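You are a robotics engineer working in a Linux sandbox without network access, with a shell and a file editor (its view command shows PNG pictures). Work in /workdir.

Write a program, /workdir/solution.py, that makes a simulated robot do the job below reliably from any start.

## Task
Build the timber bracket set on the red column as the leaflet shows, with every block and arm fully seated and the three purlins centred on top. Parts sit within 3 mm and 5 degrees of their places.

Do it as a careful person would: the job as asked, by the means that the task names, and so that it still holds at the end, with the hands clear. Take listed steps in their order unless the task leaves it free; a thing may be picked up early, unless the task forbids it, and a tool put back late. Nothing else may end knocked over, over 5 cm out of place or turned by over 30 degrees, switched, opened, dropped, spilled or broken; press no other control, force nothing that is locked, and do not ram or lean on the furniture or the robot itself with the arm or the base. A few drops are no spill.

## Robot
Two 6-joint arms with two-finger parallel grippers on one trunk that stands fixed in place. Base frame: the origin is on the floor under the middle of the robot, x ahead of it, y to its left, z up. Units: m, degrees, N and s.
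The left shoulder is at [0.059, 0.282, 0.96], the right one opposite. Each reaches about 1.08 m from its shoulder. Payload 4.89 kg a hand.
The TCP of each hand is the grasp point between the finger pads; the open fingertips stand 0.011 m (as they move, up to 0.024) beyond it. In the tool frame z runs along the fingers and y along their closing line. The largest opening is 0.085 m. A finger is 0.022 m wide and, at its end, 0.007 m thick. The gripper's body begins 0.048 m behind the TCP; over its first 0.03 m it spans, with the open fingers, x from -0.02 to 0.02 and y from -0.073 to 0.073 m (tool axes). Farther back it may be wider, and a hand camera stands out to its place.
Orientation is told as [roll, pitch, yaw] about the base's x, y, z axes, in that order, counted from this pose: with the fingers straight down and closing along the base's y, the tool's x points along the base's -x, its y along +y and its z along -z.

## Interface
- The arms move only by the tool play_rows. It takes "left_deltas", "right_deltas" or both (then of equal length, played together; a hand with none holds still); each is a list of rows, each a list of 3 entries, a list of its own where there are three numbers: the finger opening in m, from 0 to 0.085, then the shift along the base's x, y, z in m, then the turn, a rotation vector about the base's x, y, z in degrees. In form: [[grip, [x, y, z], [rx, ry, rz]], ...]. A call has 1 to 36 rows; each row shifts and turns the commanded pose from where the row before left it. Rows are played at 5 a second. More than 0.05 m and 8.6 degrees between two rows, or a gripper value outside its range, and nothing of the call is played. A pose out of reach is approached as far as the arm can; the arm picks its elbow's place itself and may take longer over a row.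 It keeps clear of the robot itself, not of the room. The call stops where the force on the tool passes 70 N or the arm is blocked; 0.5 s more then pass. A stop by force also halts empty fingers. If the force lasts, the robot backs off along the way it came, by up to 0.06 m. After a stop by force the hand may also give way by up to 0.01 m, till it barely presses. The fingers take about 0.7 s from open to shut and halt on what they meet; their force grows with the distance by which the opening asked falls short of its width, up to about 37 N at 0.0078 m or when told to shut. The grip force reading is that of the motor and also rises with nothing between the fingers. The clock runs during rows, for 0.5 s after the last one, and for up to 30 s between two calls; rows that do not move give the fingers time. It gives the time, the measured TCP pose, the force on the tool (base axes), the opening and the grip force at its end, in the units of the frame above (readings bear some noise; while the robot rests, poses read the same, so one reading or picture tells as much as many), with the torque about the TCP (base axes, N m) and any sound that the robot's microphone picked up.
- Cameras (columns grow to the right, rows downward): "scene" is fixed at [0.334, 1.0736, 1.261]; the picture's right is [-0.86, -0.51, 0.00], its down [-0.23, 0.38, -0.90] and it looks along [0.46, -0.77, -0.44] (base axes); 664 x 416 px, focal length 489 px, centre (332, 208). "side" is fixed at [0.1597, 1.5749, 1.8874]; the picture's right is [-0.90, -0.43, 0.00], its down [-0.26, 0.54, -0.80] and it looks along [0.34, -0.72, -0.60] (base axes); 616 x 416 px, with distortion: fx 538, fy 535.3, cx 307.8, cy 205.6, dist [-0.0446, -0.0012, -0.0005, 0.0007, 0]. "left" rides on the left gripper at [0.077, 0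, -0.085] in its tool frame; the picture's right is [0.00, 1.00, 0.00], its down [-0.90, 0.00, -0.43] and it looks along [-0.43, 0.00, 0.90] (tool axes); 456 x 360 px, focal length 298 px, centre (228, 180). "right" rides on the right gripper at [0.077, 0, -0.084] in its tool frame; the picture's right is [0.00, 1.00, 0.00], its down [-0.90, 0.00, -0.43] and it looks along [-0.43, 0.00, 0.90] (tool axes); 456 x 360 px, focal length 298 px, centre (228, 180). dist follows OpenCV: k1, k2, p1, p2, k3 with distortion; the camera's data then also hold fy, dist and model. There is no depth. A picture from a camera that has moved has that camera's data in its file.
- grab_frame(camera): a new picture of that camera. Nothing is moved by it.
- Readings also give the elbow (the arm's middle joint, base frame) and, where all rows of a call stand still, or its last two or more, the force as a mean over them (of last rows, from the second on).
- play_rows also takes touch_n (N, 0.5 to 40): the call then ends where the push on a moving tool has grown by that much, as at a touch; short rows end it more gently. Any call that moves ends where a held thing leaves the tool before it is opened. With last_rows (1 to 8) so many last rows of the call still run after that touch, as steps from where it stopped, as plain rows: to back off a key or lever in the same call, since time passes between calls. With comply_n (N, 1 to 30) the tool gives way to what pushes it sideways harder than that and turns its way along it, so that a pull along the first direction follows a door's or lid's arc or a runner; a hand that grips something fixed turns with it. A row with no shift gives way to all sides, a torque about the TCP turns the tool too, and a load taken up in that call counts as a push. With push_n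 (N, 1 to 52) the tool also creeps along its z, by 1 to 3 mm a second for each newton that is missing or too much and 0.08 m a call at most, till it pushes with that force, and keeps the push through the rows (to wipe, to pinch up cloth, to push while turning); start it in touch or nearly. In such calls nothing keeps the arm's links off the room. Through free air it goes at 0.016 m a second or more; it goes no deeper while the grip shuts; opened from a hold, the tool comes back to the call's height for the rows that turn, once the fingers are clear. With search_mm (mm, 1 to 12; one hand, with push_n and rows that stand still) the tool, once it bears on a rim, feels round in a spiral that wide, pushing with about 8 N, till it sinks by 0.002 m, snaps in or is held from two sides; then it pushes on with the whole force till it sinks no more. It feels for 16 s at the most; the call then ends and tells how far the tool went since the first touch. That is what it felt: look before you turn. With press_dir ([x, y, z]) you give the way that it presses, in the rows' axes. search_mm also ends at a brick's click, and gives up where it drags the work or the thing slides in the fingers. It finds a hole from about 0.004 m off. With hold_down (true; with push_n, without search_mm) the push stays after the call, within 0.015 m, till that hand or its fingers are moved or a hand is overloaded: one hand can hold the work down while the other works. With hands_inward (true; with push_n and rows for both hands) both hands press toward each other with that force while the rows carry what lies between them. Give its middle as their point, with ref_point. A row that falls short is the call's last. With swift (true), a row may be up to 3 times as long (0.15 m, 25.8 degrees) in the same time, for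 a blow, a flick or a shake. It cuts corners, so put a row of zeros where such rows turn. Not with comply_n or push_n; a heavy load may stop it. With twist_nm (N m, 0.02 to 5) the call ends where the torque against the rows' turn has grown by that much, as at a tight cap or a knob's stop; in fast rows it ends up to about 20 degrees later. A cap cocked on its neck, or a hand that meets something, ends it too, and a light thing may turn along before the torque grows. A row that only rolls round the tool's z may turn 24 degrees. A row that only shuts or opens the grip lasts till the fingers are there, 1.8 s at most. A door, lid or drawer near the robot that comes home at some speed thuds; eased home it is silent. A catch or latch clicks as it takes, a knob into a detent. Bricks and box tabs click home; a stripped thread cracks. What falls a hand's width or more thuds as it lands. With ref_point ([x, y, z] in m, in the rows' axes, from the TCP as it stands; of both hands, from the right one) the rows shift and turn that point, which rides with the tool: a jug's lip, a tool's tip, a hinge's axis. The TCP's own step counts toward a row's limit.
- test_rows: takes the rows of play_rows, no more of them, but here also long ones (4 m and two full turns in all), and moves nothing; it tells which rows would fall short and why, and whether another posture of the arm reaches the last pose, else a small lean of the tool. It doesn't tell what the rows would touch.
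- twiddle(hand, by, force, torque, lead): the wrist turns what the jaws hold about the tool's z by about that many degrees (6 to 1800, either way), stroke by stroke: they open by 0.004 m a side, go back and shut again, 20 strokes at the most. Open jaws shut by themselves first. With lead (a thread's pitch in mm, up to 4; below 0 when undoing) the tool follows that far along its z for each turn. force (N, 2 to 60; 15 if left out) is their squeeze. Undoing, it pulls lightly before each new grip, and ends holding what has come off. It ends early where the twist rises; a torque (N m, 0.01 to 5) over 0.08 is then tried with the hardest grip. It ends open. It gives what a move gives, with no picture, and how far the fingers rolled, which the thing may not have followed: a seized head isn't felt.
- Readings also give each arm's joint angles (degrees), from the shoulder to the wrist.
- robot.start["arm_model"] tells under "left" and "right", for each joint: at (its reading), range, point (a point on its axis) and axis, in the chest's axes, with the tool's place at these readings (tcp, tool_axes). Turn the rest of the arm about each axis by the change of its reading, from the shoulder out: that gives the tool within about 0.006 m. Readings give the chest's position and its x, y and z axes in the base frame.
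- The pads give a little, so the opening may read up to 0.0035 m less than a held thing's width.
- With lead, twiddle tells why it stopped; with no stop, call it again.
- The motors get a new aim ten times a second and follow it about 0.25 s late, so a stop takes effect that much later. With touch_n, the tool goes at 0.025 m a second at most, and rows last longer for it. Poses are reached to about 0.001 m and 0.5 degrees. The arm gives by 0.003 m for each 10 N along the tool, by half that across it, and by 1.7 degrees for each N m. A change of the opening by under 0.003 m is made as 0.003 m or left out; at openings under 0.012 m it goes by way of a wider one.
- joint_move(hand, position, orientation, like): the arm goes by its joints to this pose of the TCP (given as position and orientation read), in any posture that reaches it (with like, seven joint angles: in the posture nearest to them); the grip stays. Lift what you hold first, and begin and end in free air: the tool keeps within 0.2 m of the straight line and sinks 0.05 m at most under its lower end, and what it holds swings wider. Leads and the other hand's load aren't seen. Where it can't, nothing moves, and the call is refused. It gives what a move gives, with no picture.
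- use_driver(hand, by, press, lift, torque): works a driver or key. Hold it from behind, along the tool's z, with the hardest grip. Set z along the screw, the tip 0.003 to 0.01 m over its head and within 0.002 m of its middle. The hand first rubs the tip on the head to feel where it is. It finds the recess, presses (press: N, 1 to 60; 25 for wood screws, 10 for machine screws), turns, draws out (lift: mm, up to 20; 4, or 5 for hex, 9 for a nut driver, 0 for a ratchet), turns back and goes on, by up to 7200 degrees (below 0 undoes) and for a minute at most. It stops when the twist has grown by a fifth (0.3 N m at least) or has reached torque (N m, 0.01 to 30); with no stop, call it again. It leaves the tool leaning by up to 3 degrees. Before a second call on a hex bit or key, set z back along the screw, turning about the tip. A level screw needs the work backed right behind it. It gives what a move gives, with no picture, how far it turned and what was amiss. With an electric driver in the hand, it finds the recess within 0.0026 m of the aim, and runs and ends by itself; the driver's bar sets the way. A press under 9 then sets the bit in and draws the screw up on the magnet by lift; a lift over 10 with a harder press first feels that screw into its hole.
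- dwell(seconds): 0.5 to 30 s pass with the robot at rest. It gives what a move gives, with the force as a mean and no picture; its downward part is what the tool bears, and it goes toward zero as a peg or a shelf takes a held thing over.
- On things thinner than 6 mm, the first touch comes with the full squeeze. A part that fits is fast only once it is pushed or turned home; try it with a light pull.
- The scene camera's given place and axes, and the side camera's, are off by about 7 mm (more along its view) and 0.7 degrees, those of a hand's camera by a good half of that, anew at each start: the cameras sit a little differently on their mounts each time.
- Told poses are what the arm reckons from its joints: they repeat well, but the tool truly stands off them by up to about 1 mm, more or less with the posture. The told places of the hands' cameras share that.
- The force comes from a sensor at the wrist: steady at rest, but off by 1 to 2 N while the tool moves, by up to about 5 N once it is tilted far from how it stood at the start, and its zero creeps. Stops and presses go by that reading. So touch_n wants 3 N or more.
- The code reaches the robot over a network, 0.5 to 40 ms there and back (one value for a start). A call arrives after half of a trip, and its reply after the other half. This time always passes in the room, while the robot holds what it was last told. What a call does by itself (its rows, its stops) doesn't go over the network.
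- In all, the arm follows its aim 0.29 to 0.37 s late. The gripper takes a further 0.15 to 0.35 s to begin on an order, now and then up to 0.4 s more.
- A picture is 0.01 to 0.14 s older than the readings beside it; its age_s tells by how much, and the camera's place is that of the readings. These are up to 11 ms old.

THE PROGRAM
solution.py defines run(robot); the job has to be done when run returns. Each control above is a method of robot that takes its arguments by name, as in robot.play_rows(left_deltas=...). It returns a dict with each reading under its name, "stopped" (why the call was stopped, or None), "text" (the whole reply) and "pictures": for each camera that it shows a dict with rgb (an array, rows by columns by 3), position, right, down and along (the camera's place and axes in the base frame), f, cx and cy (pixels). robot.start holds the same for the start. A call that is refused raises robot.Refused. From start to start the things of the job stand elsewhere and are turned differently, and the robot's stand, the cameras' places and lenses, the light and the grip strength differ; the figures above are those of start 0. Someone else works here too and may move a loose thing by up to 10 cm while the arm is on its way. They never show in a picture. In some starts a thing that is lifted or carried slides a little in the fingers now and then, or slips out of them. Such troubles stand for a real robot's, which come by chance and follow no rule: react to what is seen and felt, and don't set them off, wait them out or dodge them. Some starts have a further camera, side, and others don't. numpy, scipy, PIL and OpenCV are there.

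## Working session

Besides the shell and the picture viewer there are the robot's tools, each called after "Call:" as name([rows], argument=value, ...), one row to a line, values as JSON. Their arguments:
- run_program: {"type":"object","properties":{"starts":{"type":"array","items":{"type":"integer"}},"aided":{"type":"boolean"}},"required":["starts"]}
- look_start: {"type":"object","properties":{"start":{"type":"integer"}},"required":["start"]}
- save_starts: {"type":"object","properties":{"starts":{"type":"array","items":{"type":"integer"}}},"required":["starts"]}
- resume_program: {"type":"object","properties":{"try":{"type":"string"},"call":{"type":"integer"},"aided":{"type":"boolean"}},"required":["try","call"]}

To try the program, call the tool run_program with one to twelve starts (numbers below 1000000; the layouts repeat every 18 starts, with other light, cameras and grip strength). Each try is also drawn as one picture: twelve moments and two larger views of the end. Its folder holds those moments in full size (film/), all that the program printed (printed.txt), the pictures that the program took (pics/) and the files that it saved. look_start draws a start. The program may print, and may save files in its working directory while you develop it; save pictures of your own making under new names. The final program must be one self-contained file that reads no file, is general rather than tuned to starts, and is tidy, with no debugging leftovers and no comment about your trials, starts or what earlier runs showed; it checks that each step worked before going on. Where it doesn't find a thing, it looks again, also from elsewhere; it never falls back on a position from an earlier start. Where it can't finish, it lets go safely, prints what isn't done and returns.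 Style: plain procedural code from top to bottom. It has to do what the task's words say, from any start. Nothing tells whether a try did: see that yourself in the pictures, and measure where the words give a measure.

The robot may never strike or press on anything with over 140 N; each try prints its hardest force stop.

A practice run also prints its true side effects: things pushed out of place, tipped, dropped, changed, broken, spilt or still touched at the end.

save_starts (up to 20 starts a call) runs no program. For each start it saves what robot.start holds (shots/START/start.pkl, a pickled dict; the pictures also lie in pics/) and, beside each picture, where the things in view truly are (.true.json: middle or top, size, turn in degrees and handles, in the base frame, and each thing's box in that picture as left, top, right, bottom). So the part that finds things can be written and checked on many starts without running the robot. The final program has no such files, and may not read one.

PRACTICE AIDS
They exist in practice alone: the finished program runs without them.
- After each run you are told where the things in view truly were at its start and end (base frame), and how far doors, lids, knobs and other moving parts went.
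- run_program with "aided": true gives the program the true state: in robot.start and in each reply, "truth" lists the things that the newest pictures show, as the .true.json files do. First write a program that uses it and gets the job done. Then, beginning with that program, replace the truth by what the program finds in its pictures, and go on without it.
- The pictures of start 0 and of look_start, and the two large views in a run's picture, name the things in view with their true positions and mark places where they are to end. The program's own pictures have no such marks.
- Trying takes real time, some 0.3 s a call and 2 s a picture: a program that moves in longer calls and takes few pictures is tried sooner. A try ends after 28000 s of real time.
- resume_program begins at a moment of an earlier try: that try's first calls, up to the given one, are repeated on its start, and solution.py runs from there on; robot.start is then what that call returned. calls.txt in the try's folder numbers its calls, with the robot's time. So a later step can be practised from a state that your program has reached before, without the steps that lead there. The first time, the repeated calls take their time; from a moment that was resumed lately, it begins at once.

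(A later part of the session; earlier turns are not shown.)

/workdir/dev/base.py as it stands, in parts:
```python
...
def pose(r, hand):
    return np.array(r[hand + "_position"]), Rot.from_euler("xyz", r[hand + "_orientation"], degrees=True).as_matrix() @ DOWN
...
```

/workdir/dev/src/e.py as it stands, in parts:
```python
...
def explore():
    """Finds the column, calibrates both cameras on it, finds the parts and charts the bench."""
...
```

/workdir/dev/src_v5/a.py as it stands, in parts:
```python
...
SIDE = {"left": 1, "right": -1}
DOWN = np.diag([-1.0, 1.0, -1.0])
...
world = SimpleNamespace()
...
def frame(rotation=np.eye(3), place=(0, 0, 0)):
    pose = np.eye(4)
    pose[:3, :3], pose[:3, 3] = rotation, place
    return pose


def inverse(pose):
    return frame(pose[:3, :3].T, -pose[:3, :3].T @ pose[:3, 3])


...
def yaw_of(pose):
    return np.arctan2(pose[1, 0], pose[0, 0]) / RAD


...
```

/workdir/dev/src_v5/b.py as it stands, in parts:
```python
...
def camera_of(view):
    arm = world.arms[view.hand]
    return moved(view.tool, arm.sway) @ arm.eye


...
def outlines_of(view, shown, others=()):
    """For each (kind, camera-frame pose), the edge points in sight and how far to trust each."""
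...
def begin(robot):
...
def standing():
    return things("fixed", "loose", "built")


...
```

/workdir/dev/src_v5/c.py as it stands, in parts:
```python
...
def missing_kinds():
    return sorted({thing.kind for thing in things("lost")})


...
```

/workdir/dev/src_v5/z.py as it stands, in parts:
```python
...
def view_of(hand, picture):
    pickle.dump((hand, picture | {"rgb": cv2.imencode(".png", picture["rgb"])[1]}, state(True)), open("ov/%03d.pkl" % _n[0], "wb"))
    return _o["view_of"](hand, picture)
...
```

View /workdir/runs/026_start125/film.png

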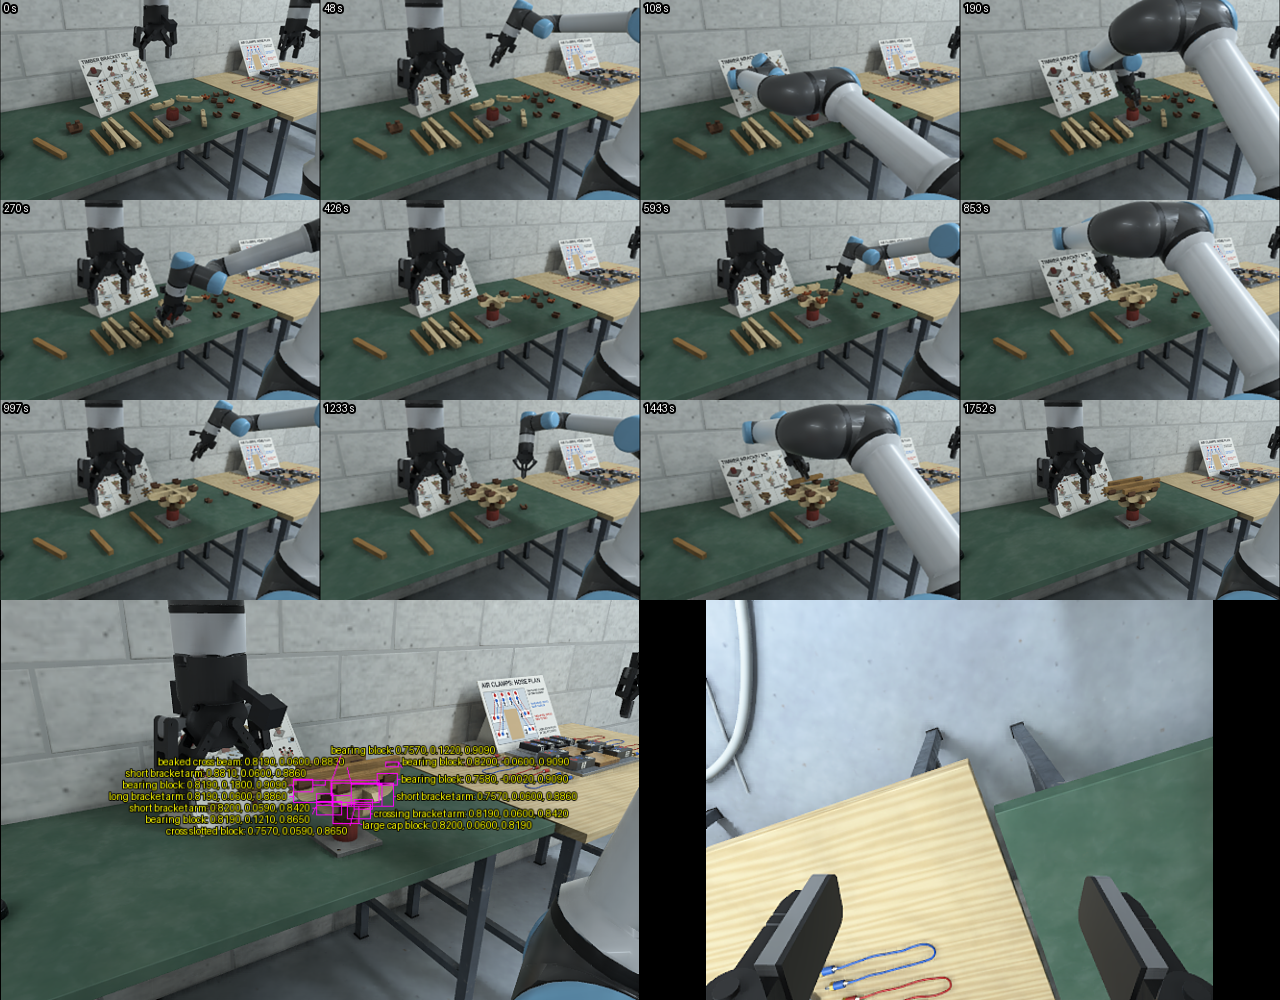

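Call:
run_program(starts=[132,133,134,135,136,137,138,139,140,141,142,143], aided=false)

```text
start 132: the program ran to its end; ended at 1162 s after 699 calls; force stops 0; side effects: none; picture: runs/027_start132/film.png
truly, at the start (base frame, m): large cap block middle [0.89, 0.455, 0.759], turned -68.0 degrees; short bracket arm middle [0.684, 0.162, 0.758], turned 31.0 degrees; crossing bracket arm middle [0.824, -0.1, 0.758], turned 96.0 degrees; cross slotted block middle [0.648, -0.254, 0.751], turned 61.0 degrees; cross slotted block middle [0.632, -0.156, 0.751], turned 132.0 degrees; bearing block middle [0.908, -0.354, 0.751], turned -47.0 degrees; bearing block middle [0.63, -0.333, 0.751], turned -44.0 degrees; long bracket arm middle [0.743, 0.328, 0.759], turned 4.0 degrees; short bracket arm middle [0.961, -0.21, 0.758], turned -81.0 degrees; short bracket arm middle [0.742, -0.151, 0.758], turned -99.0 degrees; beaked cross beam middle [0.72, 0.391, 0.755], turned 1.0 degrees; bearing block middle [0.725, -0.299, 0.751], turned -118.0 degrees; bearing block middle [0.798, -0.413, 0.751], turned -160.0 degrees; bearing block middle [0.736, -0.03, 0.751], turned 107.0 degrees; bearing block middle [0.954, -0.091, 0.751], turned 157.0 degrees; bearing block middle [0.652, -0.078, 0.751], turned -16.0 degrees
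truly, at the end (base frame, m): large cap block middle [0.77, 0.06, 0.819], turned 90.0 degrees; short bracket arm middle [0.77, 0.06, 0.842], turned 90.0 degrees; crossing bracket arm middle [0.77, 0.059, 0.842], turned 0.0 degrees; cross slotted block middle [0.708, 0.06, 0.865], turned 90.0 degrees; cross slotted block middle [0.832, 0.059, 0.865], turned 0.0 degrees; bearing block middle [0.771, 0.179, 0.909], turned 90.0 degrees; bearing block middle [0.708, 0.122, 0.909], turned -90.0 degrees; long bracket arm middle [0.77, 0.059, 0.886], turned 90.0 degrees; short bracket arm middle [0.708, 0.06, 0.886], turned 90.0 degrees; short bracket arm middle [0.832, 0.059, 0.886], turned -90.0 degrees; beaked cross beam middle [0.77, 0.059, 0.883], turned 180.0 degrees; bearing block middle [0.708, -0.002, 0.909], turned 90.0 degrees; bearing block middle [0.77, -0.061, 0.909], turned -90.0 degrees; bearing block middle [0.77, 0.122, 0.865], turned 90.0 degrees; bearing block middle [0.832, 0.121, 0.909], turned 90.0 degrees; bearing block middle [0.77, -0.002, 0.865], turned 90.0 degrees

start 133: the program did not end by itself; ended at 3355 s after 1432 calls; force stops 0; side effects: none; picture: runs/027_start133/film.png
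truly, at the start (base frame, m): large cap block middle [0.916, 0.581, 0.759], turned -56.0 degrees; short bracket arm middle [0.822, 0.242, 0.758], turned 172.0 degrees; crossing bracket arm middle [0.659, 0.19, 0.758], turned -131.0 degrees; cross slotted block middle [0.596, -0.128, 0.751], turned 7.0 degrees; cross slotted block middle [0.69, -0.382, 0.751], turned 14.0 degrees; bearing block middle [0.711, -0.17, 0.751], turned -98.0 degrees; bearing block middle [0.82, -0.177, 0.751], turned -155.0 degrees; long bracket arm middle [0.772, 0.379, 0.758], turned 174.0 degrees; short bracket arm middle [0.876, -0.086, 0.759], turned 4.0 degrees; short bracket arm middle [0.826, -0.011, 0.758], turned -10.0 degrees; beaked cross beam middle [0.74, 0.43, 0.755], turned 0.0 degrees; bearing block middle [0.702, -0.052, 0.751], turned 99.0 degrees; bearing block middle [0.617, -0.322, 0.751], turned -63.0 degrees; bearing block middle [0.968, -0.22, 0.751], turned -75.0 degrees; bearing block middle [0.617, -0.013, 0.751], turned 74.0 degrees; bearing block middle [0.672, -0.247, 0.751], turned 31.0 degrees
truly, at the end (base frame, m): large cap block middle [0.801, 0.063, 0.792], turned -163.0 degrees; short bracket arm middle [0.966, -0.057, 0.759], turned -110.0 degrees; crossing bracket arm middle [0.813, 0.044, 0.799], turned 16.0 degrees; cross slotted block middle [0.9, 0.049, 0.758], turned -101.0 degrees; cross slotted block middle [0.781, 0.012, 0.847], turned 47.0 degrees; bearing block middle [1.018, 0.014, 0.757], turned -177.0 degrees; bearing block middle [0.848, -0.098, 0.751], turned 69.0 degrees; long bracket arm middle [0.905, -0.034, 0.759], turned 69.0 degrees; short bracket arm middle [0.852, -0.014, 0.778], turned -111.0 degrees; short bracket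 arm middle [0.813, 0.044, 0.799], turned 50.0 degrees; beaked cross beam middle [0.91, -0.036, 0.769], turned -20.0 degrees; bearing block middle [0.945, 0.119, 0.751], turned 52.0 degrees; bearing block middle [0.861, -0.145, 0.781], turned -111.0 degrees; bearing block middle [0.971, -0.134, 0.757], turned -68.0 degrees; bearing block middle [0.798, -0.011, 0.764], turned -132.0 degrees; bearing block middle [0.913, -0.135, 0.757], turned 163.0 degrees
a bearing block is not where it was
the long purlin did not stay in its seat
not found: bearing block, cap block, cross slotted block, long arm, short arm
not found: bearing block, cap block, cross slotted block, long arm, short arm
not found: bearing block, cap block, cross slotted block, long arm, short arm

start 134: the program ran to its end; ended at 1391 s after 807 calls; force stops 0; side effects: none; picture: runs/027_start134/film.png
truly, at the start (base frame, m): large cap block middle [0.696, 0.486, 0.759], turned 135.0 degrees; short bracket arm middle [0.713, 0.131, 0.758], turned -4.0 degrees; crossing bracket arm middle [0.679, 0.012, 0.758], turned 95.0 degrees; cross slotted block middle [0.898, -0.121, 0.751], turned 145.0 degrees; cross slotted block middle [0.734, -0.35, 0.751], turned 2.0 degrees; bearing block middle [0.925, -0.256, 0.751], turned 73.0 degrees; bearing block middle [0.613, -0.274, 0.751], turned -98.0 degrees; long bracket arm middle [0.758, 0.283, 0.759], turned 3.0 degrees; short bracket arm middle [0.767, -0.23, 0.759], turned 0.0 degrees; short bracket arm middle [0.714, -0.155, 0.759], turned 8.0 degrees; beaked cross beam middle [0.781, 0.337, 0.755], turned 1.0 degrees; bearing block middle [0.67, -0.328, 0.751], turned 75.0 degrees; bearing block middle [0.79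, -0.474, 0.751], turned 84.0 degrees; bearing block middle [0.706, -0.426, 0.751], turned -175.0 degrees; bearing block middle [0.947, 0.04, 0.751], turned -52.0 degrees; bearing block middle [0.623, -0.4, 0.751], turned -91.0 degrees
truly, at the end (base frame, m): large cap block middle [0.77, 0.009, 0.819], turned -90.0 degrees; short bracket arm middle [0.77, 0.009, 0.842], turned 90.0 degrees; crossing bracket arm middle [0.769, 0.009, 0.842], turned 180.0 degrees; cross slotted block middle [0.831, 0.009, 0.865], turned 90.0 degrees; cross slotted block middle [0.707, 0.01, 0.865], turned -90.0 degrees; bearing block middle [0.769, -0.053, 0.865], turned -90.0 degrees; bearing block middle [0.831, 0.071, 0.909], turned -90.0 degrees; long bracket arm middle [0.769, 0.009, 0.886], turned 90.0 degrees; short bracket arm middle [0.707, 0.01, 0.886], turned -90.0 degrees; short bracket arm middle [0.831, 0.009, 0.886], turned -90.0 degrees; beaked cross beam middle [0.769, 0.009, 0.883], turned 180.0 degrees; bearing block middle [0.707, -0.052, 0.909], turned 90.0 degrees; bearing block middle [0.769, -0.111, 0.909], turned -90.0 degrees; bearing block middle [0.769, 0.129, 0.909], turned 90.0 degrees; bearing block middle [0.769, 0.071, 0.865], turned -90.0 degrees; bearing block middle [0.708, 0.072, 0.909], turned 89.0 degrees
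a cap block is not where it was
a bearing block slipped out of the fingers
a bearing block slipped out of the fingers
a long purlin slipped out of the fingers

start 135: the program ran to its end; ended at 1160 s after 746 calls; force stops 0; side effects: none; picture: runs/027_start135/film.png
truly, at the start (base frame, m): large cap block middle [0.904, 0.415, 0.759], turned 85.0 degrees; short bracket arm middle [0.719, 0.183, 0.758], turned -179.0 degrees; crossing bracket arm middle [0.664, -0.007, 0.758], turned -74.0 degrees; cross slotted block middle [0.672, -0.351, 0.751], turned 157.0 degrees; cross slotted block middle [0.801, -0.188, 0.751], turned -31.0 degrees; bearing block middle [1.004, -0.159, 0.751], turned 21.0 degrees; bearing block middle [0.874, -0.344, 0.751], turned 135.0 degrees; long bracket arm middle [0.82, 0.328, 0.759], turned 5.0 degrees; short bracket arm middle [0.67, -0.228, 0.758], turned -95.0 degrees; short bracket arm middle [0.898, 0.127, 0.758], turned -52.0 degrees; beaked cross beam middle [0.74, 0.41, 0.755], turned -12.0 degrees; bearing block middle [0.781, -0.306, 0.751], turned 152.0 degrees; bearing block middle [0.608, -0.146, 0.751], turned 104.0 degrees; bearing block middle [0.859, -0.064, 0.751], turned -82.0 degrees; bearing block middle [0.595, -0.083, 0.751], turned -18.0 degrees; bearing block middle [0.756, -0.059, 0.751], turned 155.0 degrees
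truly, at the end (base frame, m): large cap block middle [0.77, 0.06, 0.819], turned -90.0 degrees; short bracket arm middle [0.77, 0.059, 0.842], turned -90.0 degrees; crossing bracket arm middle [0.77, 0.059, 0.842], turned -180.0 degrees; cross slotted block middle [0.708, 0.06, 0.865], turned -90.0 degrees; cross slotted block middle [0.832, 0.06, 0.865], turned -180.0 degrees; bearing block middle [0.832, -0.002, 0.909], turned 90.0 degrees; bearing block middle [0.77, 0.18, 0.909], turned -90.0 degrees; long bracket arm middle [0.77, 0.06, 0.886], turned -90.0 degrees; short bracket arm middle [0.708, 0.06, 0.886], turned -90.0 degrees; short bracket arm middle [0.832, 0.06, 0.886], turned -90.0 degrees; beaked cross beam middle [0.77, 0.06, 0.883], turned 0.0 degrees; bearing block middle [0.709, 0.122, 0.909], turned -90.0 degrees; bearing block middle [0.708, -0.002, 0.909], turned -90.0 degrees; bearing block middle [0.77, -0.002, 0.865], turned -90.0 degrees; bearing block middle [0.832, 0.122, 0.909], turned 90.0 degrees; bearing block middle [0.77, 0.121, 0.865], turned 90.0 degrees
a bearing block is not where it was

start 136: the program ran to its end; ended at 1460 s after 831 calls; force stops 0; side effects: none; picture: runs/027_start136/film.png
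truly, at the start (base frame, m): large cap block middle [0.776, 0.199, 0.759], turned 14.0 degrees; short bracket arm middle [0.654, 0.179, 0.758], turned 122.0 degrees; crossing bracket arm middle [0.955, -0.095, 0.758], turned 85.0 degrees; cross slotted block middle [0.659, -0.424, 0.751], turned 178.0 degrees; cross slotted block middle [0.633, -0.322, 0.751], turned 64.0 degrees; bearing block middle [0.629, 0.022, 0.751], turned -169.0 degrees; bearing block middle [0.623, -0.132, 0.751], turned 13.0 degrees; long bracket arm middle [0.727, 0.424, 0.758], turned 175.0 degrees; short bracket arm middle [0.836, -0.164, 0.758], turned 17.0 degrees; short bracket arm middle [0.698, -0.168, 0.758], turned 105.0 degrees; beaked cross beam middle [0.747, 0.297, 0.755], turned -176.0 degrees; bearing block middle [0.717, -0.341, 0.751], turned -4.0 degrees; bearing block middle [1.003, -0.272, 0.751], turned 66.0 degrees; bearing block middle [0.736, -0.049, 0.751], turned -68.0 degrees; bearing block middle [1.023, -0.135, 0.751], turned -12.0 degrees; bearing block middle [0.85, -0.084, 0.751], turned -8.0 degrees
truly, at the end (base frame, m): large cap block middle [0.77, 0.06, 0.819], turned -90.0 degrees; short bracket arm middle [0.77, 0.06, 0.842], turned -90.0 degrees; crossing bracket arm middle [0.771, 0.06, 0.842], turned 0.0 degrees; cross slotted block middle [0.709, 0.059, 0.865], turned -90.0 degrees; cross slotted block middle [0.833, 0.059, 0.865], turned 90.0 degrees; bearing block middle [0.771, 0.122, 0.865], turned 90.0 degrees; bearing block middle [0.708, -0.003, 0.909], turned -90.0 degrees; long bracket arm middle [0.771, 0.059, 0.886], turned -90.0 degrees; short bracket arm middle [0.833, 0.059, 0.886], turned -90.0 degrees; short bracket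 arm middle [0.709, 0.059, 0.886], turned -90.0 degrees; beaked cross beam middle [0.771, 0.059, 0.883], turned 0.0 degrees; bearing block middle [0.77, -0.061, 0.909], turned 90.0 degrees; bearing block middle [0.77, 0.178, 0.909], turned 90.0 degrees; bearing block middle [0.771, -0.002, 0.865], turned -90.0 degrees; bearing block middle [0.833, -0.003, 0.909], turned 91.0 degrees; bearing block middle [0.832, 0.12, 0.909], turned -90.0 degrees
a long arm slipped out of the fingers

start 137: the program ran to its end; ended at 1116 s after 708 calls; force stops 0; side effects: none; picture: runs/027_start137/film.png
truly, at the start (base frame, m): large cap block middle [0.936, 0.481, 0.759], turned -118.0 degrees; short bracket arm middle [0.709, 0.139, 0.758], turned -180.0 degrees; crossing bracket arm middle [0.652, -0.013, 0.758], turned -106.0 degrees; cross slotted block middle [0.702, -0.295, 0.751], turned 94.0 degrees; cross slotted block middle [0.92, -0.038, 0.751], turned 152.0 degrees; bearing block middle [0.648, -0.159, 0.751], turned 75.0 degrees; bearing block middle [0.742, -0.478, 0.751], turned -94.0 degrees; long bracket arm middle [0.77, 0.275, 0.759], turned 3.0 degrees; short bracket arm middle [1.041, -0.276, 0.758], turned -27.0 degrees; short bracket arm middle [0.857, -0.261, 0.758], turned -81.0 degrees; beaked cross beam middle [0.751, 0.344, 0.755], turned -1.0 degrees; bearing block middle [0.619, -0.282, 0.751], turned -140.0 degrees; bearing block middle [0.795, -0.191, 0.751], turned 6.0 degrees; bearing block middle [0.712, -0.408, 0.751], turned -108.0 degrees; bearing block middle [0.824, -0.127, 0.751], turned -150.0 degrees; bearing block middle [0.761, -0.099, 0.751], turned 64.0 degrees
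truly, at the end (base frame, m): large cap block middle [0.77, 0.009, 0.819], turned 180.0 degrees; short bracket arm middle [0.77, 0.009, 0.842], turned -90.0 degrees; crossing bracket arm middle [0.77, 0.009, 0.842], turned 0.0 degrees; cross slotted block middle [0.708, 0.01, 0.865], turned -90.0 degrees; cross slotted block middle [0.832, 0.009, 0.865], turned 89.0 degrees; bearing block middle [0.708, -0.052, 0.909], turned -90.0 degrees; bearing block middle [0.77, -0.111, 0.909], turned -90.0 degrees; long bracket arm middle [0.77, 0.009, 0.886], turned 90.0 degrees; short bracket arm middle [0.708, 0.01, 0.886], turned 90.0 degrees; short bracket arm middle [0.832, 0.009, 0.886], turned 90.0 degrees; beaked cross beam middle [0.77, 0.009, 0.883], turned 179.0 degrees; bearing block middle [0.708, 0.072, 0.909], turned 90.0 degrees; bearing block middle [0.832, 0.071, 0.909], turned -91.0 degrees; bearing block middle [0.77, 0.129, 0.909], turned 90.0 degrees; bearing block middle [0.77, -0.053, 0.865], turned 90.0 degrees; bearing block middle [0.77, 0.071, 0.865], turned 90.0 degrees

start 138: the program ran to its end; ended at 437 s after 128 calls; force stops 0; side effects: none; picture: runs/027_start138/film.png
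truly, at the start (base frame, m): large cap block middle [0.915, 0.426, 0.759], turned -98.0 degrees; short bracket arm middle [0.63, 0.028, 0.758], turned 95.0 degrees; crossing bracket arm middle [0.684, -0.114, 0.758], turned -166.0 degrees; cross slotted block middle [0.798, -0.253, 0.751], turned -87.0 degrees; cross slotted block middle [0.902, -0.012, 0.751], turned -51.0 degrees; bearing block middle [0.727, -0.37, 0.751], turned 12.0 degrees; bearing block middle [0.939, -0.154, 0.751], turned -96.0 degrees; long bracket arm middle [0.796, 0.345, 0.759], turned -2.0 degrees; short bracket arm middle [0.956, -0.098, 0.758], turned 175.0 degrees; short bracket arm middle [0.647, -0.311, 0.758], turned -63.0 degrees; beaked cross beam middle [0.701, 0.41, 0.755], turned 174.0 degrees; bearing block middle [0.841, -0.104, 0.751], turned 4.0 degrees; bearing block middle [0.739, -0.248, 0.751], turned -175.0 degrees; bearing block middle [0.635, -0.425, 0.751], turned 91.0 degrees; bearing block middle [0.786, -0.415, 0.751], turned -30.0 degrees; bearing block middle [0.991, -0.252, 0.751], turned 57.0 degrees
truly, at the end (base frame, m): large cap block middle [0.915, 0.426, 0.759], turned -98.0 degrees; short bracket arm middle [0.63, 0.028, 0.758], turned 95.0 degrees; crossing bracket arm middle [0.684, -0.114, 0.758], turned -166.0 degrees; cross slotted block middle [0.798, -0.253, 0.751], turned -87.0 degrees; cross slotted block middle [0.902, -0.012, 0.751], turned -51.0 degrees; bearing block middle [0.727, -0.37, 0.751], turned 12.0 degrees; bearing block middle [0.939, -0.154, 0.751], turned -96.0 degrees; long bracket arm middle [0.796, 0.345, 0.759], turned -2.0 degrees; short bracket arm middle [0.956, -0.098, 0.758], turned 175.0 degrees; short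 bracket arm middle [0.647, -0.311, 0.758], turned -63.0 degrees; beaked cross beam middle [0.701, 0.41, 0.755], turned 174.0 degrees; bearing block middle [0.841, -0.104, 0.751], turned 4.0 degrees; bearing block middle [0.739, -0.248, 0.751], turned -175.0 degrees; bearing block middle [0.635, -0.425, 0.751], turned 91.0 degrees; bearing block middle [0.786, -0.415, 0.751], turned -30.0 degrees; bearing block middle [0.991, -0.252, 0.751], turned 57.0 degrees
a short purlin is not where it was
a short purlin is not where it was
a fallen short purlin is out of reach
a fallen short purlin is out of reach
a fallen short purlin is out of reach
a fallen short purlin is out of reach
a fallen short purlin is out of reach
Not done: step 1, the cap block at x 0 mm, y 0 mm on the column.
Not done: step 2, the short arm at x 0 mm, y 0 mm on the column.
Not done: step 3, the crossing arm at x 0 mm, y 0 mm on the column.
Not done: step 4, the bearing block at x 0 mm, y 62 mm on the column.
Not done: step 5, the bearing block at x 0 mm, y -62 mm on the column.
Not done: step 6, the cross slotted block at x 62 mm, y 0 mm on the column.
Not done: step 7, the cross slotted block at x -62 mm, y 0 mm on the column.
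Not done: step 8, the short arm at x 62 mm, y 0 mm on the column.
Not done: step 9, the short arm at x -62 mm, y 0 mm on the column.
Not done: step 10, the long arm at x 0 mm, y 0 mm on the column.
Not done: step 11, the beam at x 0 mm, y 0 mm on the column.
Not done: step 12, the bearing block at x 62 mm, y 62 mm on the column.
Not done: step 13, the bearing block at x -62 mm, y -62 mm on the column.
Not done: step 14, the bearing block at x 62 mm, y -62 mm on the column.
Not done: step 15, the bearing block at x -62 mm, y 62 mm on the column.
Not done: step 16, the bearing block at x 0 mm, y 120 mm on the column.
Not done: step 17, the bearing block at x 0 mm, y -120 mm on the column.
Not done: step 18, the short purlin at x 62 mm, y 0 mm on the column.
Not done: step 19, the short purlin at x -62 mm, y 0 mm on the column.
Not done: step 20, the long purlin at x 0 mm, y 0 mm on the column.

start 139: the program ran to its end; ended at 1350 s after 807 calls; force stops 0; side effects: none; picture: runs/027_start139/film.png
truly, at the start (base frame, m): large cap block middle [0.91, 0.6, 0.759], turned -158.0 degrees; short bracket arm middle [0.67, 0.186, 0.758], turned 94.0 degrees; crossing bracket arm middle [0.651, -0.057, 0.758], turned 89.0 degrees; cross slotted block middle [0.713, -0.059, 0.751], turned 77.0 degrees; cross slotted block middle [1.063, -0.145, 0.751], turned 14.0 degrees; bearing block middle [0.655, -0.176, 0.751], turned 27.0 degrees; bearing block middle [1.001, -0.061, 0.751], turned -32.0 degrees; long bracket arm middle [0.823, 0.337, 0.759], turned -3.0 degrees; short bracket arm middle [0.807, -0.151, 0.758], turned 7.0 degrees; short bracket arm middle [0.851, -0.042, 0.758], turned 49.0 degrees; beaked cross beam middle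 [0.807, 0.423, 0.755], turned 13.0 degrees; bearing block middle [0.693, -0.315, 0.751], turned -39.0 degrees; bearing block middle [0.932, -0.172, 0.751], turned 44.0 degrees; bearing block middle [0.938, -0.25, 0.751], turned -151.0 degrees; bearing block middle [1.008, -0.262, 0.751], turned -61.0 degrees; bearing block middle [0.724, 0.025, 0.751], turned 157.0 degrees
truly, at the end (base frame, m): large cap block middle [0.82, 0.11, 0.819], turned -179.0 degrees; short bracket arm middle [0.882, 0.109, 0.886], turned 90.0 degrees; crossing bracket arm middle [0.82, 0.11, 0.842], turned -180.0 degrees; cross slotted block middle [0.882, 0.11, 0.865], turned -90.0 degrees; cross slotted block middle [0.758, 0.11, 0.865], turned 180.0 degrees; bearing block middle [0.757, 0.048, 0.909], turned -90.0 degrees; bearing block middle [0.82, 0.048, 0.865], turned -90.0 degrees; long bracket arm middle [0.82, 0.109, 0.886], turned 90.0 degrees; short bracket arm middle [0.758, 0.11, 0.886], turned -90.0 degrees; short bracket arm middle [0.82, 0.109, 0.842], turned 90.0 degrees; beaked cross beam middle [0.82, 0.11, 0.883], turned 0.0 degrees; bearing block middle [0.82, -0.011, 0.909], turned -90.0 degrees; bearing block middle [0.882, 0.171, 0.909], turned 90.0 degrees; bearing block middle [0.882, 0.047, 0.909], turned -90.0 degrees; bearing block middle [0.82, 0.229, 0.909], turned -90.0 degrees; bearing block middle [0.819, 0.171, 0.865], turned -90.0 degrees

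start 140: the program ran to its end; ended at 1432 s after 895 calls; force stops 0; side effects: none; picture: runs/027_start140/film.png
truly, at the start (base frame, m): large cap block middle [0.696, 0.501, 0.759], turned 96.0 degrees; short bracket arm middle [0.7, 0.082, 0.758], turned 101.0 degrees; crossing bracket arm middle [0.876, 0.177, 0.758], turned -4.0 degrees; cross slotted block middle [0.737, -0.117, 0.751], turned -141.0 degrees; cross slotted block middle [0.803, -0.376, 0.751], turned 129.0 degrees; bearing block middle [0.714, -0.035, 0.751], turned 86.0 degrees; bearing block middle [0.803, -0.136, 0.751], turned 79.0 degrees; long bracket arm middle [0.79, 0.277, 0.759], turned -2.0 degrees; short bracket arm middle [1.021, -0.28, 0.758], turned 80.0 degrees; short bracket arm middle [0.859, -0.144, 0.758], turned -92.0 degrees; beaked cross beam middle [0.805, 0.32, 0.755], turned -1.0 degrees; bearing block middle [0.69, -0.303, 0.751], turned -85.0 degrees; bearing block middle [0.779, -0.452, 0.751], turned -155.0 degrees; bearing block middle [0.961, -0.078, 0.751], turned -129.0 degrees; bearing block middle [0.91, -0.173, 0.751], turned 18.0 degrees; bearing block middle [0.771, -0.277, 0.751], turned 127.0 degrees
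truly, at the end (base frame, m): large cap block middle [0.82, 0.009, 0.819], turned -90.0 degrees; short bracket arm middle [0.82, 0.009, 0.842], turned -90.0 degrees; crossing bracket arm middle [0.82, 0.009, 0.842], turned 180.0 degrees; cross slotted block middle [0.882, 0.009, 0.865], turned -90.0 degrees; cross slotted block middle [0.758, 0.01, 0.865], turned 179.0 degrees; bearing block middle [0.82, 0.071, 0.865], turned -90.0 degrees; bearing block middle [0.82, -0.053, 0.865], turned 90.0 degrees; long bracket arm middle [0.82, 0.01, 0.886], turned 90.0 degrees; short bracket arm middle [0.758, 0.01, 0.886], turned 90.0 degrees; short bracket arm middle [0.881, 0.009, 0.886], turned -90.0 degrees; beaked cross beam middle [0.82, 0.01, 0.883], turned 179.0 degrees; bearing block middle [0.82, 0.13, 0.909], turned -90.0 degrees; bearing block middle [0.819, -0.11, 0.909], turned 90.0 degrees; bearing block middle [0.881, 0.07, 0.909], turned 90.0 degrees; bearing block middle [0.758, -0.051, 0.909], turned -91.0 degrees; bearing block middle [0.758, 0.072, 0.909], turned 90.0 degrees

start 141: the program ran to its end; ended at 1408 s after 938 calls; force stops 0; side effects: none; picture: runs/027_start141/film.png
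truly, at the start (base frame, m): large cap block middle [0.854, 0.398, 0.759], turned 6.0 degrees; short bracket arm middle [0.695, 0.08, 0.758], turned 9.0 degrees; crossing bracket arm middle [0.874, 0.079, 0.758], turned -37.0 degrees; cross slotted block middle [0.999, -0.33, 0.751], turned -78.0 degrees; cross slotted block middle [0.89, -0.342, 0.751], turned 17.0 degrees; bearing block middle [0.698, -0.465, 0.751], turned 4.0 degrees; bearing block middle [0.816, -0.367, 0.751], turned -133.0 degrees; long bracket arm middle [0.773, 0.219, 0.759], turned 1.0 degrees; short bracket arm middle [0.651, -0.185, 0.758], turned 104.0 degrees; short bracket arm middle [0.73, -0.355, 0.758], turned -119.0 degrees; beaked cross beam middle [0.736, 0.319, 0.755], turned 4.0 degrees; bearing block middle [0.994, -0.185, 0.751], turned -65.0 degrees; bearing block middle [0.904, -0.469, 0.751], turned -144.0 degrees; bearing block middle [0.843, -0.485, 0.751], turned 3.0 degrees; bearing block middle [0.761, -0.478, 0.751], turned -23.0 degrees; bearing block middle [0.822, -0.295, 0.751], turned -54.0 degrees
truly, at the end (base frame, m): large cap block middle [0.77, -0.04, 0.819], turned 90.0 degrees; short bracket arm middle [0.769, -0.041, 0.842], turned 90.0 degrees; crossing bracket arm middle [0.769, -0.041, 0.842], turned 0.0 degrees; cross slotted block middle [0.707, -0.041, 0.865], turned 90.0 degrees; cross slotted block middle [0.831, -0.04, 0.865], turned 90.0 degrees; bearing block middle [0.708, 0.021, 0.909], turned -90.0 degrees; bearing block middle [0.832, 0.022, 0.909], turned 90.0 degrees; long bracket arm middle [0.769, -0.041, 0.886], turned 90.0 degrees; short bracket arm middle [0.831, -0.04, 0.886], turned 90.0 degrees; short bracket arm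 middle [0.708, -0.041, 0.886], turned -90.0 degrees; beaked cross beam middle [0.769, -0.041, 0.883], turned -180.0 degrees; bearing block middle [0.77, 0.022, 0.865], turned -90.0 degrees; bearing block middle [0.831, -0.102, 0.909], turned -90.0 degrees; bearing block middle [0.769, -0.161, 0.909], turned 90.0 degrees; bearing block middle [0.77, 0.079, 0.909], turned -90.0 degrees; bearing block middle [0.77, -0.103, 0.865], turned -90.0 degrees
a bearing block is not where it was

start 142: the program ran to its end; ended at 1187 s after 737 calls; force stops 0; side effects: none; picture: runs/027_start142/film.png
truly, at the start (base frame, m): large cap block middle [0.808, 0.568, 0.759], turned 164.0 degrees; short bracket arm middle [0.679, 0.15, 0.758], turned 71.0 degrees; crossing bracket arm middle [0.835, 0.189, 0.758], turned 15.0 degrees; cross slotted block middle [0.911, -0.094, 0.751], turned 23.0 degrees; cross slotted block middle [0.649, -0.255, 0.751], turned -172.0 degrees; bearing block middle [0.826, -0.251, 0.751], turned 150.0 degrees; bearing block middle [0.713, -0.256, 0.751], turned 125.0 degrees; long bracket arm middle [0.814, 0.34, 0.759], turned 1.0 degrees; short bracket arm middle [0.735, -0.095, 0.758], turned -131.0 degrees; short bracket arm middle [0.98, -0.033, 0.758], turned 105.0 degrees; beaked cross beam middle [0.789, 0.381, 0.755], turned 2.0 degrees; bearing block middle [0.714, -0.197, 0.751], turned 89.0 degrees; bearing block middle [0.695, -0.443, 0.751], turned -1.0 degrees; bearing block middle [0.795, -0.322, 0.751], turned -139.0 degrees; bearing block middle [0.867, 0.113, 0.751], turned 51.0 degrees; bearing block middle [0.859, -0.186, 0.751], turned 44.0 degrees
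truly, at the end (base frame, m): large cap block middle [0.77, 0.059, 0.819], turned -180.0 degrees; short bracket arm middle [0.77, 0.059, 0.842], turned 90.0 degrees; crossing bracket arm middle [0.769, 0.059, 0.842], turned 0.0 degrees; cross slotted block middle [0.832, 0.059, 0.865], turned 0.0 degrees; cross slotted block middle [0.708, 0.059, 0.865], turned 0.0 degrees; bearing block middle [0.832, -0.003, 0.909], turned -90.0 degrees; bearing block middle [0.708, 0.122, 0.909], turned 90.0 degrees; long bracket arm middle [0.77, 0.059, 0.886], turned 90.0 degrees; short bracket arm middle [0.832, 0.059, 0.886], turned 90.0 degrees; short bracket arm middle [0.708, 0.06, 0.886], turned -90.0 degrees; beaked cross beam middle [0.77, 0.059, 0.883], turned 180.0 degrees; bearing block middle [0.708, -0.002, 0.909], turned 90.0 degrees; bearing block middle [0.769, -0.061, 0.909], turned -90.0 degrees; bearing block middle [0.77, 0.179, 0.909], turned 90.0 degrees; bearing block middle [0.77, 0.121, 0.865], turned 90.0 degrees; bearing block middle [0.831, 0.121, 0.909], turned 90.0 degrees

start 143: the program ran to its end; ended at 1369 s after 822 calls; force stops 0; side effects: none; picture: runs/027_start143/film.png
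truly, at the start (base frame, m): large cap block middle [0.948, 0.486, 0.759], turned -177.0 degrees; short bracket arm middle [0.978, 0.017, 0.758], turned 95.0 degrees; crossing bracket arm middle [0.751, 0.16, 0.758], turned -5.0 degrees; cross slotted block middle [0.957, -0.275, 0.751], turned 103.0 degrees; cross slotted block middle [0.839, -0.362, 0.751], turned 120.0 degrees; bearing block middle [0.74, -0.157, 0.751], turned 169.0 degrees; bearing block middle [0.713, -0.428, 0.751], turned 0.0 degrees; long bracket arm middle [0.809, 0.321, 0.759], turned 3.0 degrees; short bracket arm middle [0.734, -0.061, 0.759], turned -38.0 degrees; short bracket arm middle [0.972, -0.163, 0.758], turned 52.0 degrees; beaked cross beam middle [0.815, 0.366, 0.755], turned 0.0 degrees; bearing block middle [0.941, -0.429, 0.751], turned 138.0 degrees; bearing block middle [0.958, -0.362, 0.751], turned 146.0 degrees; bearing block middle [0.879, -0.076, 0.751], turned -9.0 degrees; bearing block middle [0.82, -0.254, 0.751], turned 54.0 degrees; bearing block middle [0.688, -0.232, 0.751], turned 24.0 degrees
truly, at the end (base frame, m): large cap block middle [0.82, 0.06, 0.819], turned 0.0 degrees; short bracket arm middle [0.881, 0.058, 0.886], turned -90.0 degrees; crossing bracket arm middle [0.819, 0.06, 0.842], turned -1.0 degrees; cross slotted block middle [0.881, 0.059, 0.865], turned 89.0 degrees; cross slotted block middle [0.757, 0.06, 0.865], turned -91.0 degrees; bearing block middle [0.819, -0.003, 0.865], turned 90.0 degrees; bearing block middle [0.82, 0.179, 0.909], turned -90.0 degrees; long bracket arm middle [0.819, 0.06, 0.886], turned 90.0 degrees; short bracket arm middle [0.82, 0.059, 0.842], turned -90.0 degrees; short bracket arm middle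 [0.757, 0.06, 0.886], turned 90.0 degrees; beaked cross beam middle [0.819, 0.059, 0.883], turned 179.0 degrees; bearing block middle [0.819, -0.06, 0.909], turned -90.0 degrees; bearing block middle [0.758, 0.122, 0.909], turned -90.0 degrees; bearing block middle [0.82, 0.121, 0.865], turned -90.0 degrees; bearing block middle [0.882, 0.12, 0.909], turned -90.0 degrees; bearing block middle [0.757, -0.001, 0.909], turned -90.0 degrees
a bearing block is not where it was
```

```bash
cd /workdir; cp solution.py dev/final_026.py; ls -la --time-style=full-iso runs/027_start*/printed.txt | awk '{print $7,$9}'; ls runs/027_start133/film; cat runs/027_start133/printed.txt; ls runs/027_start138/pics | wc -l; grep -n "" runs/027_start133/calls.txt | awk '{t=$2; if (t-p>25) print; p=t}' | head -20
```

```text
09:07:37.290894817 runs/027_start132/printed.txt
16:49:13.996746390 runs/027_start133/printed.txt
09:35:02.079647564 runs/027_start134/printed.txt
09:14:14.259594933 runs/027_start135/printed.txt
09:21:46.659614014 runs/027_start136/printed.txt
09:08:00.594031014 runs/027_start137/printed.txt
09:26:02.595624809 runs/027_start138/printed.txt
09:07:59.575635356 runs/027_start139/printed.txt
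09:08:27.439580305 runs/027_start140/printed.txt
09:26:55.935627059 runs/027_start141/printed.txt
09:08:28.174283351 runs/027_start142/printed.txt
09:26:06.599624978 runs/027_start143/printed.txt
00_0s.png
01_66s.png
02_166s.png
03_309s.png
04_475s.png
05_730s.png
06_1122s.png
07_1383s.png
08_1727s.png
09_2210s.png
10_2749s.png
11_3355s.png
a bearing block is not where it was
the long purlin did not stay in its seat
not found: bearing block, cap block, cross slotted block, long arm, short arm
not found: bearing block, cap block, cross slotted block, long arm, short arm
not found: bearing block, cap block, cross slotted block, long arm, short arm
124
57:57 156.3 s play_rows
87:87 234.2 s play_rows
1053:1053 1687.2 s play_rows
1061:1061 1726.9 s play_rows
1069:1069 1765.8 s play_rows
1077:1077 1804.3 s play_rows
1085:1085 1843.9 s play_rows
1093:1093 1882.6 s play_rows
1101:1101 1921.7 s play_rows
1109:1109 1960.8 s play_rows
1117:1117 2002.3 s play_rows
1126:1126 2045.3 s play_rows
1134:1134 2084.7 s play_rows
1142:1142 2123.8 s play_rows
1150:1150 2165.5 s play_rows
1159:1159 2210.2 s play_rows
1167:1167 2250.3 s play_rows
1175:1175 2299.2 s play_rows
1205:1205 2376.6 s play_rows
1214:1214 2420.5 s play_rows
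```

View /workdir/runs/027_start138/film.png

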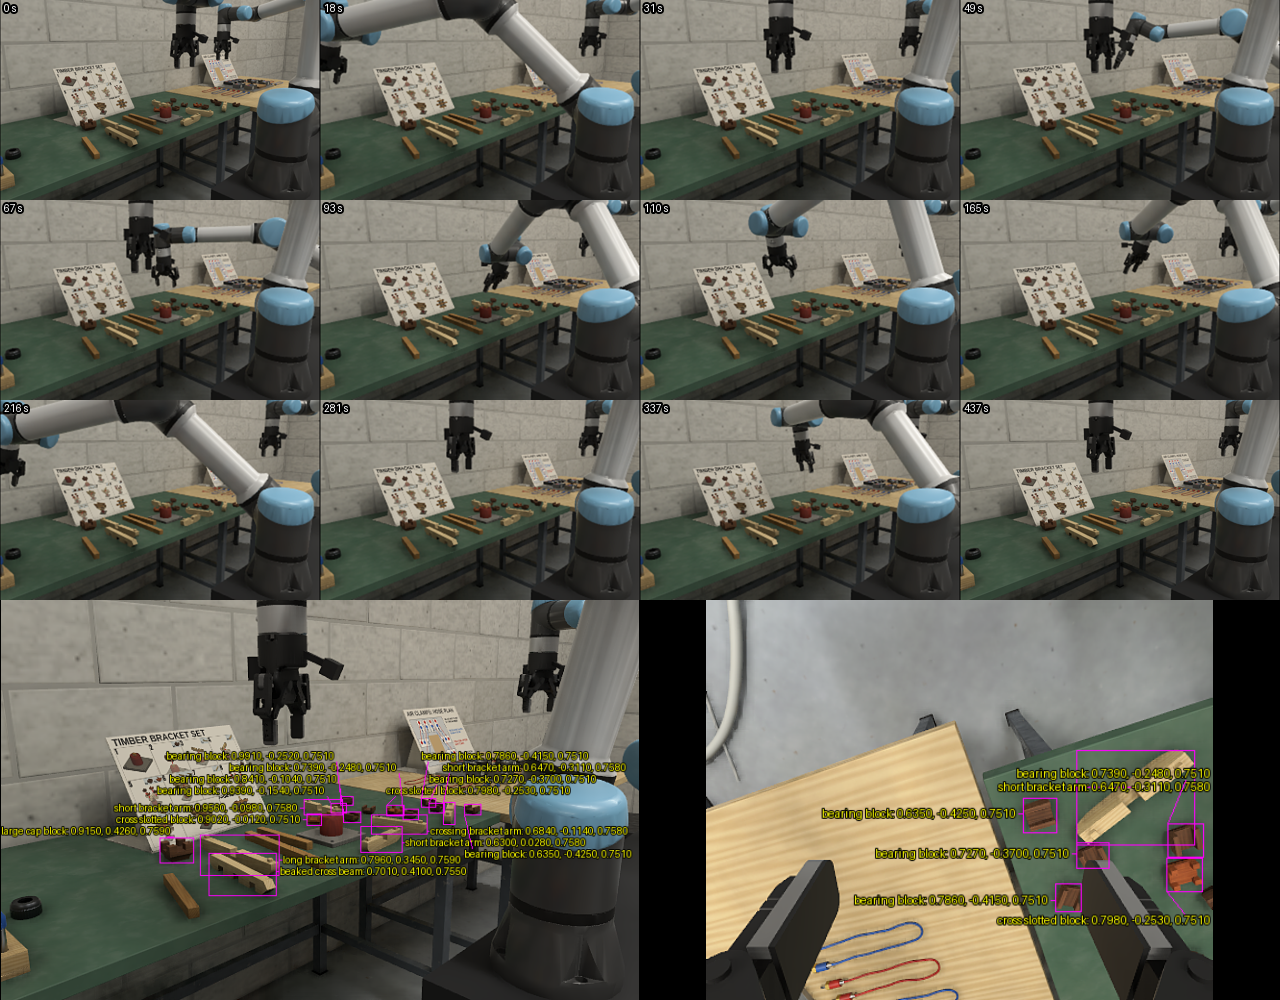

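```bash
cd /workdir; cat > dev/rep.py <<'E'
import sys, glob, json, numpy as np, cv2, time
sys.dont_write_bytecode=True
G={}
exec(''.join(open(f'/workdir/dev/src/{k}.py').read() for k in 'abcde'),G)
globals().update({k:v for k,v in G.items() if not k.startswith('__')})
np.set_printoptions(precision=2,suppress=True,linewidth=200)
def load(d):
    fs=sorted(glob.glob(d+'/pics/*_*.json'),key=lambda f:int(f.split('/')[-1].split('_')[0]))
    return [f for f in fs if ('left' in f.split('/')[-1] or 'right' in f.split('/')[-1]) and 'true' not in f]
EYE=frame(Rotation.from_matrix(np.c_[[0,1,0],[-.9,0,-.43],[-.43,0,.9]]).as_matrix(),(77,0,-84.5))
def pic(f):
    j=json.load(open(f)); hand='left' if 'left' in f.split('/')[-1] else 'right'
    cam=frame(Rotation.from_matrix(np.c_[j['right'],j['down'],j['along']]).as_matrix(),1000*np.array(j['position']))
    tool=cam@inverse(EYE)
    world.reply.update({hand+'_position':tool[:3,3]/1000,hand+'_orientation':Rotation.from_matrix(tool[:3,:3]@DOWN.T).as_euler('xyz',degrees=True),hand+'_grip_width':.085})
    return hand,dict(j,rgb=cv2.imread(f[:-5]+'.png')[...,::-1].copy())
def setup(d):
    fs=load(d); world.reply={}
    P={}
    for h in SIDE: P[h]=pic(next(f for f in fs if h in f.split('/')[-1]))[1]
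    begin(SimpleNamespace(start=dict(world.reply,pictures=P)))
    fs=[f for f in fs if int(f.split('/')[-1].split('_')[0])>0]
    it=iter(fs)
    G['snapshot']=lambda hand: view_of(*pic(next(it)))
    for n in ('travel','make_way_for','withdraw'): G[n]=lambda *a,**k:None
    return fs
def draw(view):
    im=np.clip(view.image*1.2,0,255).astype(np.uint8).copy()
    for o in outlines_of(view,[(t.kind,inverse(camera_of(view))@t.pose) for t in standing()]):
        for q in np.round(o.spots).astype(int): im[q[1],q[0]]=(0,255,255)
    return im[...,::-1]
if __name__=='__main__':
    fs=setup(sys.argv[1]); keep=[]
    ob=G['best_guess']
    def bg(views,guesses,leeway=2):
        r=ob(views,guesses,leeway)
        if r and r.pose[1,3]>120: print('   guess',r.kind,r.pose[:3,3],'%.0f'%yaw_of(r.pose),'sup %.2f'%r.support)
        return r
    G['best_guess']=bg
    of=G['find_parts']
    def fp(views,fallen):
        keep[:]=views; print('find_parts',fallen,missing_kinds()); of(views,fallen); print(' -> missing',missing_kinds())
    G['find_parts']=fp
    explore()
    for t in world.things:
        if t.pose[1,3]>120 or t.state=='lost': print(t.kind,t.state,t.pose[:3,3],'%.0f'%yaw_of(t.pose))
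    cv2.imwrite('/workdir/dev/a.png',np.vstack([np.hstack([draw(keep[i]) for i in r]) for r in ((0,1,2),(7,6,5))]))
E
export OMP_NUM_THREADS=1 OPENBLAS_NUM_THREADS=1; (time timeout 200 python3 dev/rep.py runs/027_start138) 2>&1 | tail -50; sed -n '1020,1056p' runs/027_start133/calls.txt | tr '\n' ';'; ls runs/027_start133/pics | grep png | sort -n | awk -F_ '$1>1020 && $1<1125' | tr '\n' ' '
```

```text
find_parts False ['beam', 'bearing block', 'cap block', 'cross slotted block', 'crossing arm', 'long arm', 'long purlin', 'short arm', 'short purlin']
   guess beam [741.57 850.74 738.17] -0 sup 0.57
   guess long purlin [774.67 229.54 738.17] 174 sup 0.95
   guess short purlin [835.95 168.68 738.17] -0 sup 0.99
   guess crossing arm [857.49 343.23 738.17] 178 sup 0.78
   guess cap block [917.65 426.35 738.17] -97 sup 0.95
   guess bearing block [679.4  413.73 738.17] 173 sup 0.40
   guess bearing block [790.26 400.65 738.17] -174 sup 0.45
   guess bearing block [776.25 527.8  738.17] 166 sup 0.47
   guess bearing block [681.73 347.48 738.17] 173 sup 0.42
   guess short purlin [840.73 343.15 738.17] 178 sup 0.75
 -> missing ['beam', 'long arm']
find_parts True ['beam', 'long arm', 'short purlin']
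   guess beam [742.87 867.49 750.48] 2 sup 0.42
   guess short purlin [838.04 341.6  740.48] -1 sup 0.66
 -> missing ['beam', 'long arm', 'short purlin']
cap block loose [915.85 424.84 740.48] -98
long arm lost [0.  0.  1.7] 0
beam lost [0.  0.  1.7] 0
short purlin loose [833.51 167.97 740.48] -0
short purlin lost [843.39 346.76 740.48] 178
long purlin loose [772.31 228.72 740.48] 174

real	0m11.147s
user	0m10.585s
sys	0m0.264s
1020 1589.2 s play_rows;1021 1589.2 s grab_frame;1022 1592.0 s play_rows;1023 1592.0 s grab_frame;1024 1595.1 s play_rows;1025 1596.9 s play_rows;1026 1598.3 s play_rows;1027 1598.3 s grab_frame;1028 1603.2 s play_rows;1029 1603.2 s grab_frame;1030 1605.5 s play_rows;1031 1605.5 s grab_frame;1032 1607.8 s play_rows;1033 1607.8 s grab_frame;1034 1610.1 s play_rows;1035 1610.1 s grab_frame;1036 1619.6 s play_rows;1037 1619.6 s grab_frame;1038 1625.2 s play_rows;1039 1625.2 s grab_frame;1040 1631.0 s play_rows;1041 1631.0 s grab_frame;1042 1636.8 s play_rows;1043 1636.8 s grab_frame;1044 1646.7 s play_rows;1045 1648.5 s play_rows;1046 1648.5 s grab_frame;1047 1650.8 s play_rows;1048 1650.8 s grab_frame;1049 1653.1 s play_rows;1050 1653.1 s grab_frame;1051 1655.3 s play_rows;1052 1655.4 s grab_frame;1053 1687.2 s play_rows;1054 1687.2 s grab_frame;1055 1689.5 s play_rows;1056 1689.5 s grab_frame;1021_left.png 1023_left.png 1025_left.png 1027_left.png 1029_left.png 1033_left.png 1035_left.png 1042_left.png 1045_left.png 1047_left.png 1049_left.png 1051_left.png 1053_left.png 1055_left.png 1057_left.png 1059_left.png 1061_left.png 1063_left.png 1065_left.png 1067_left.png 1069_left.png 1071_left.png 1073_left.png 1075_left.png 1077_left.png 1081_left.png 1083_left.png 1085_left.png 1087_left.png 1089_left.png 1092_left.png 1094_left.png 1096_left.png 1098_left.png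 1101_left.png 1103_left.png 1105_left.png 1107_left.png 1109_left.png 1111_left.png 1113_left.png 1115_left.png 1118_left.png 1120_left.png 1122_left.png 1124_left.png 
```

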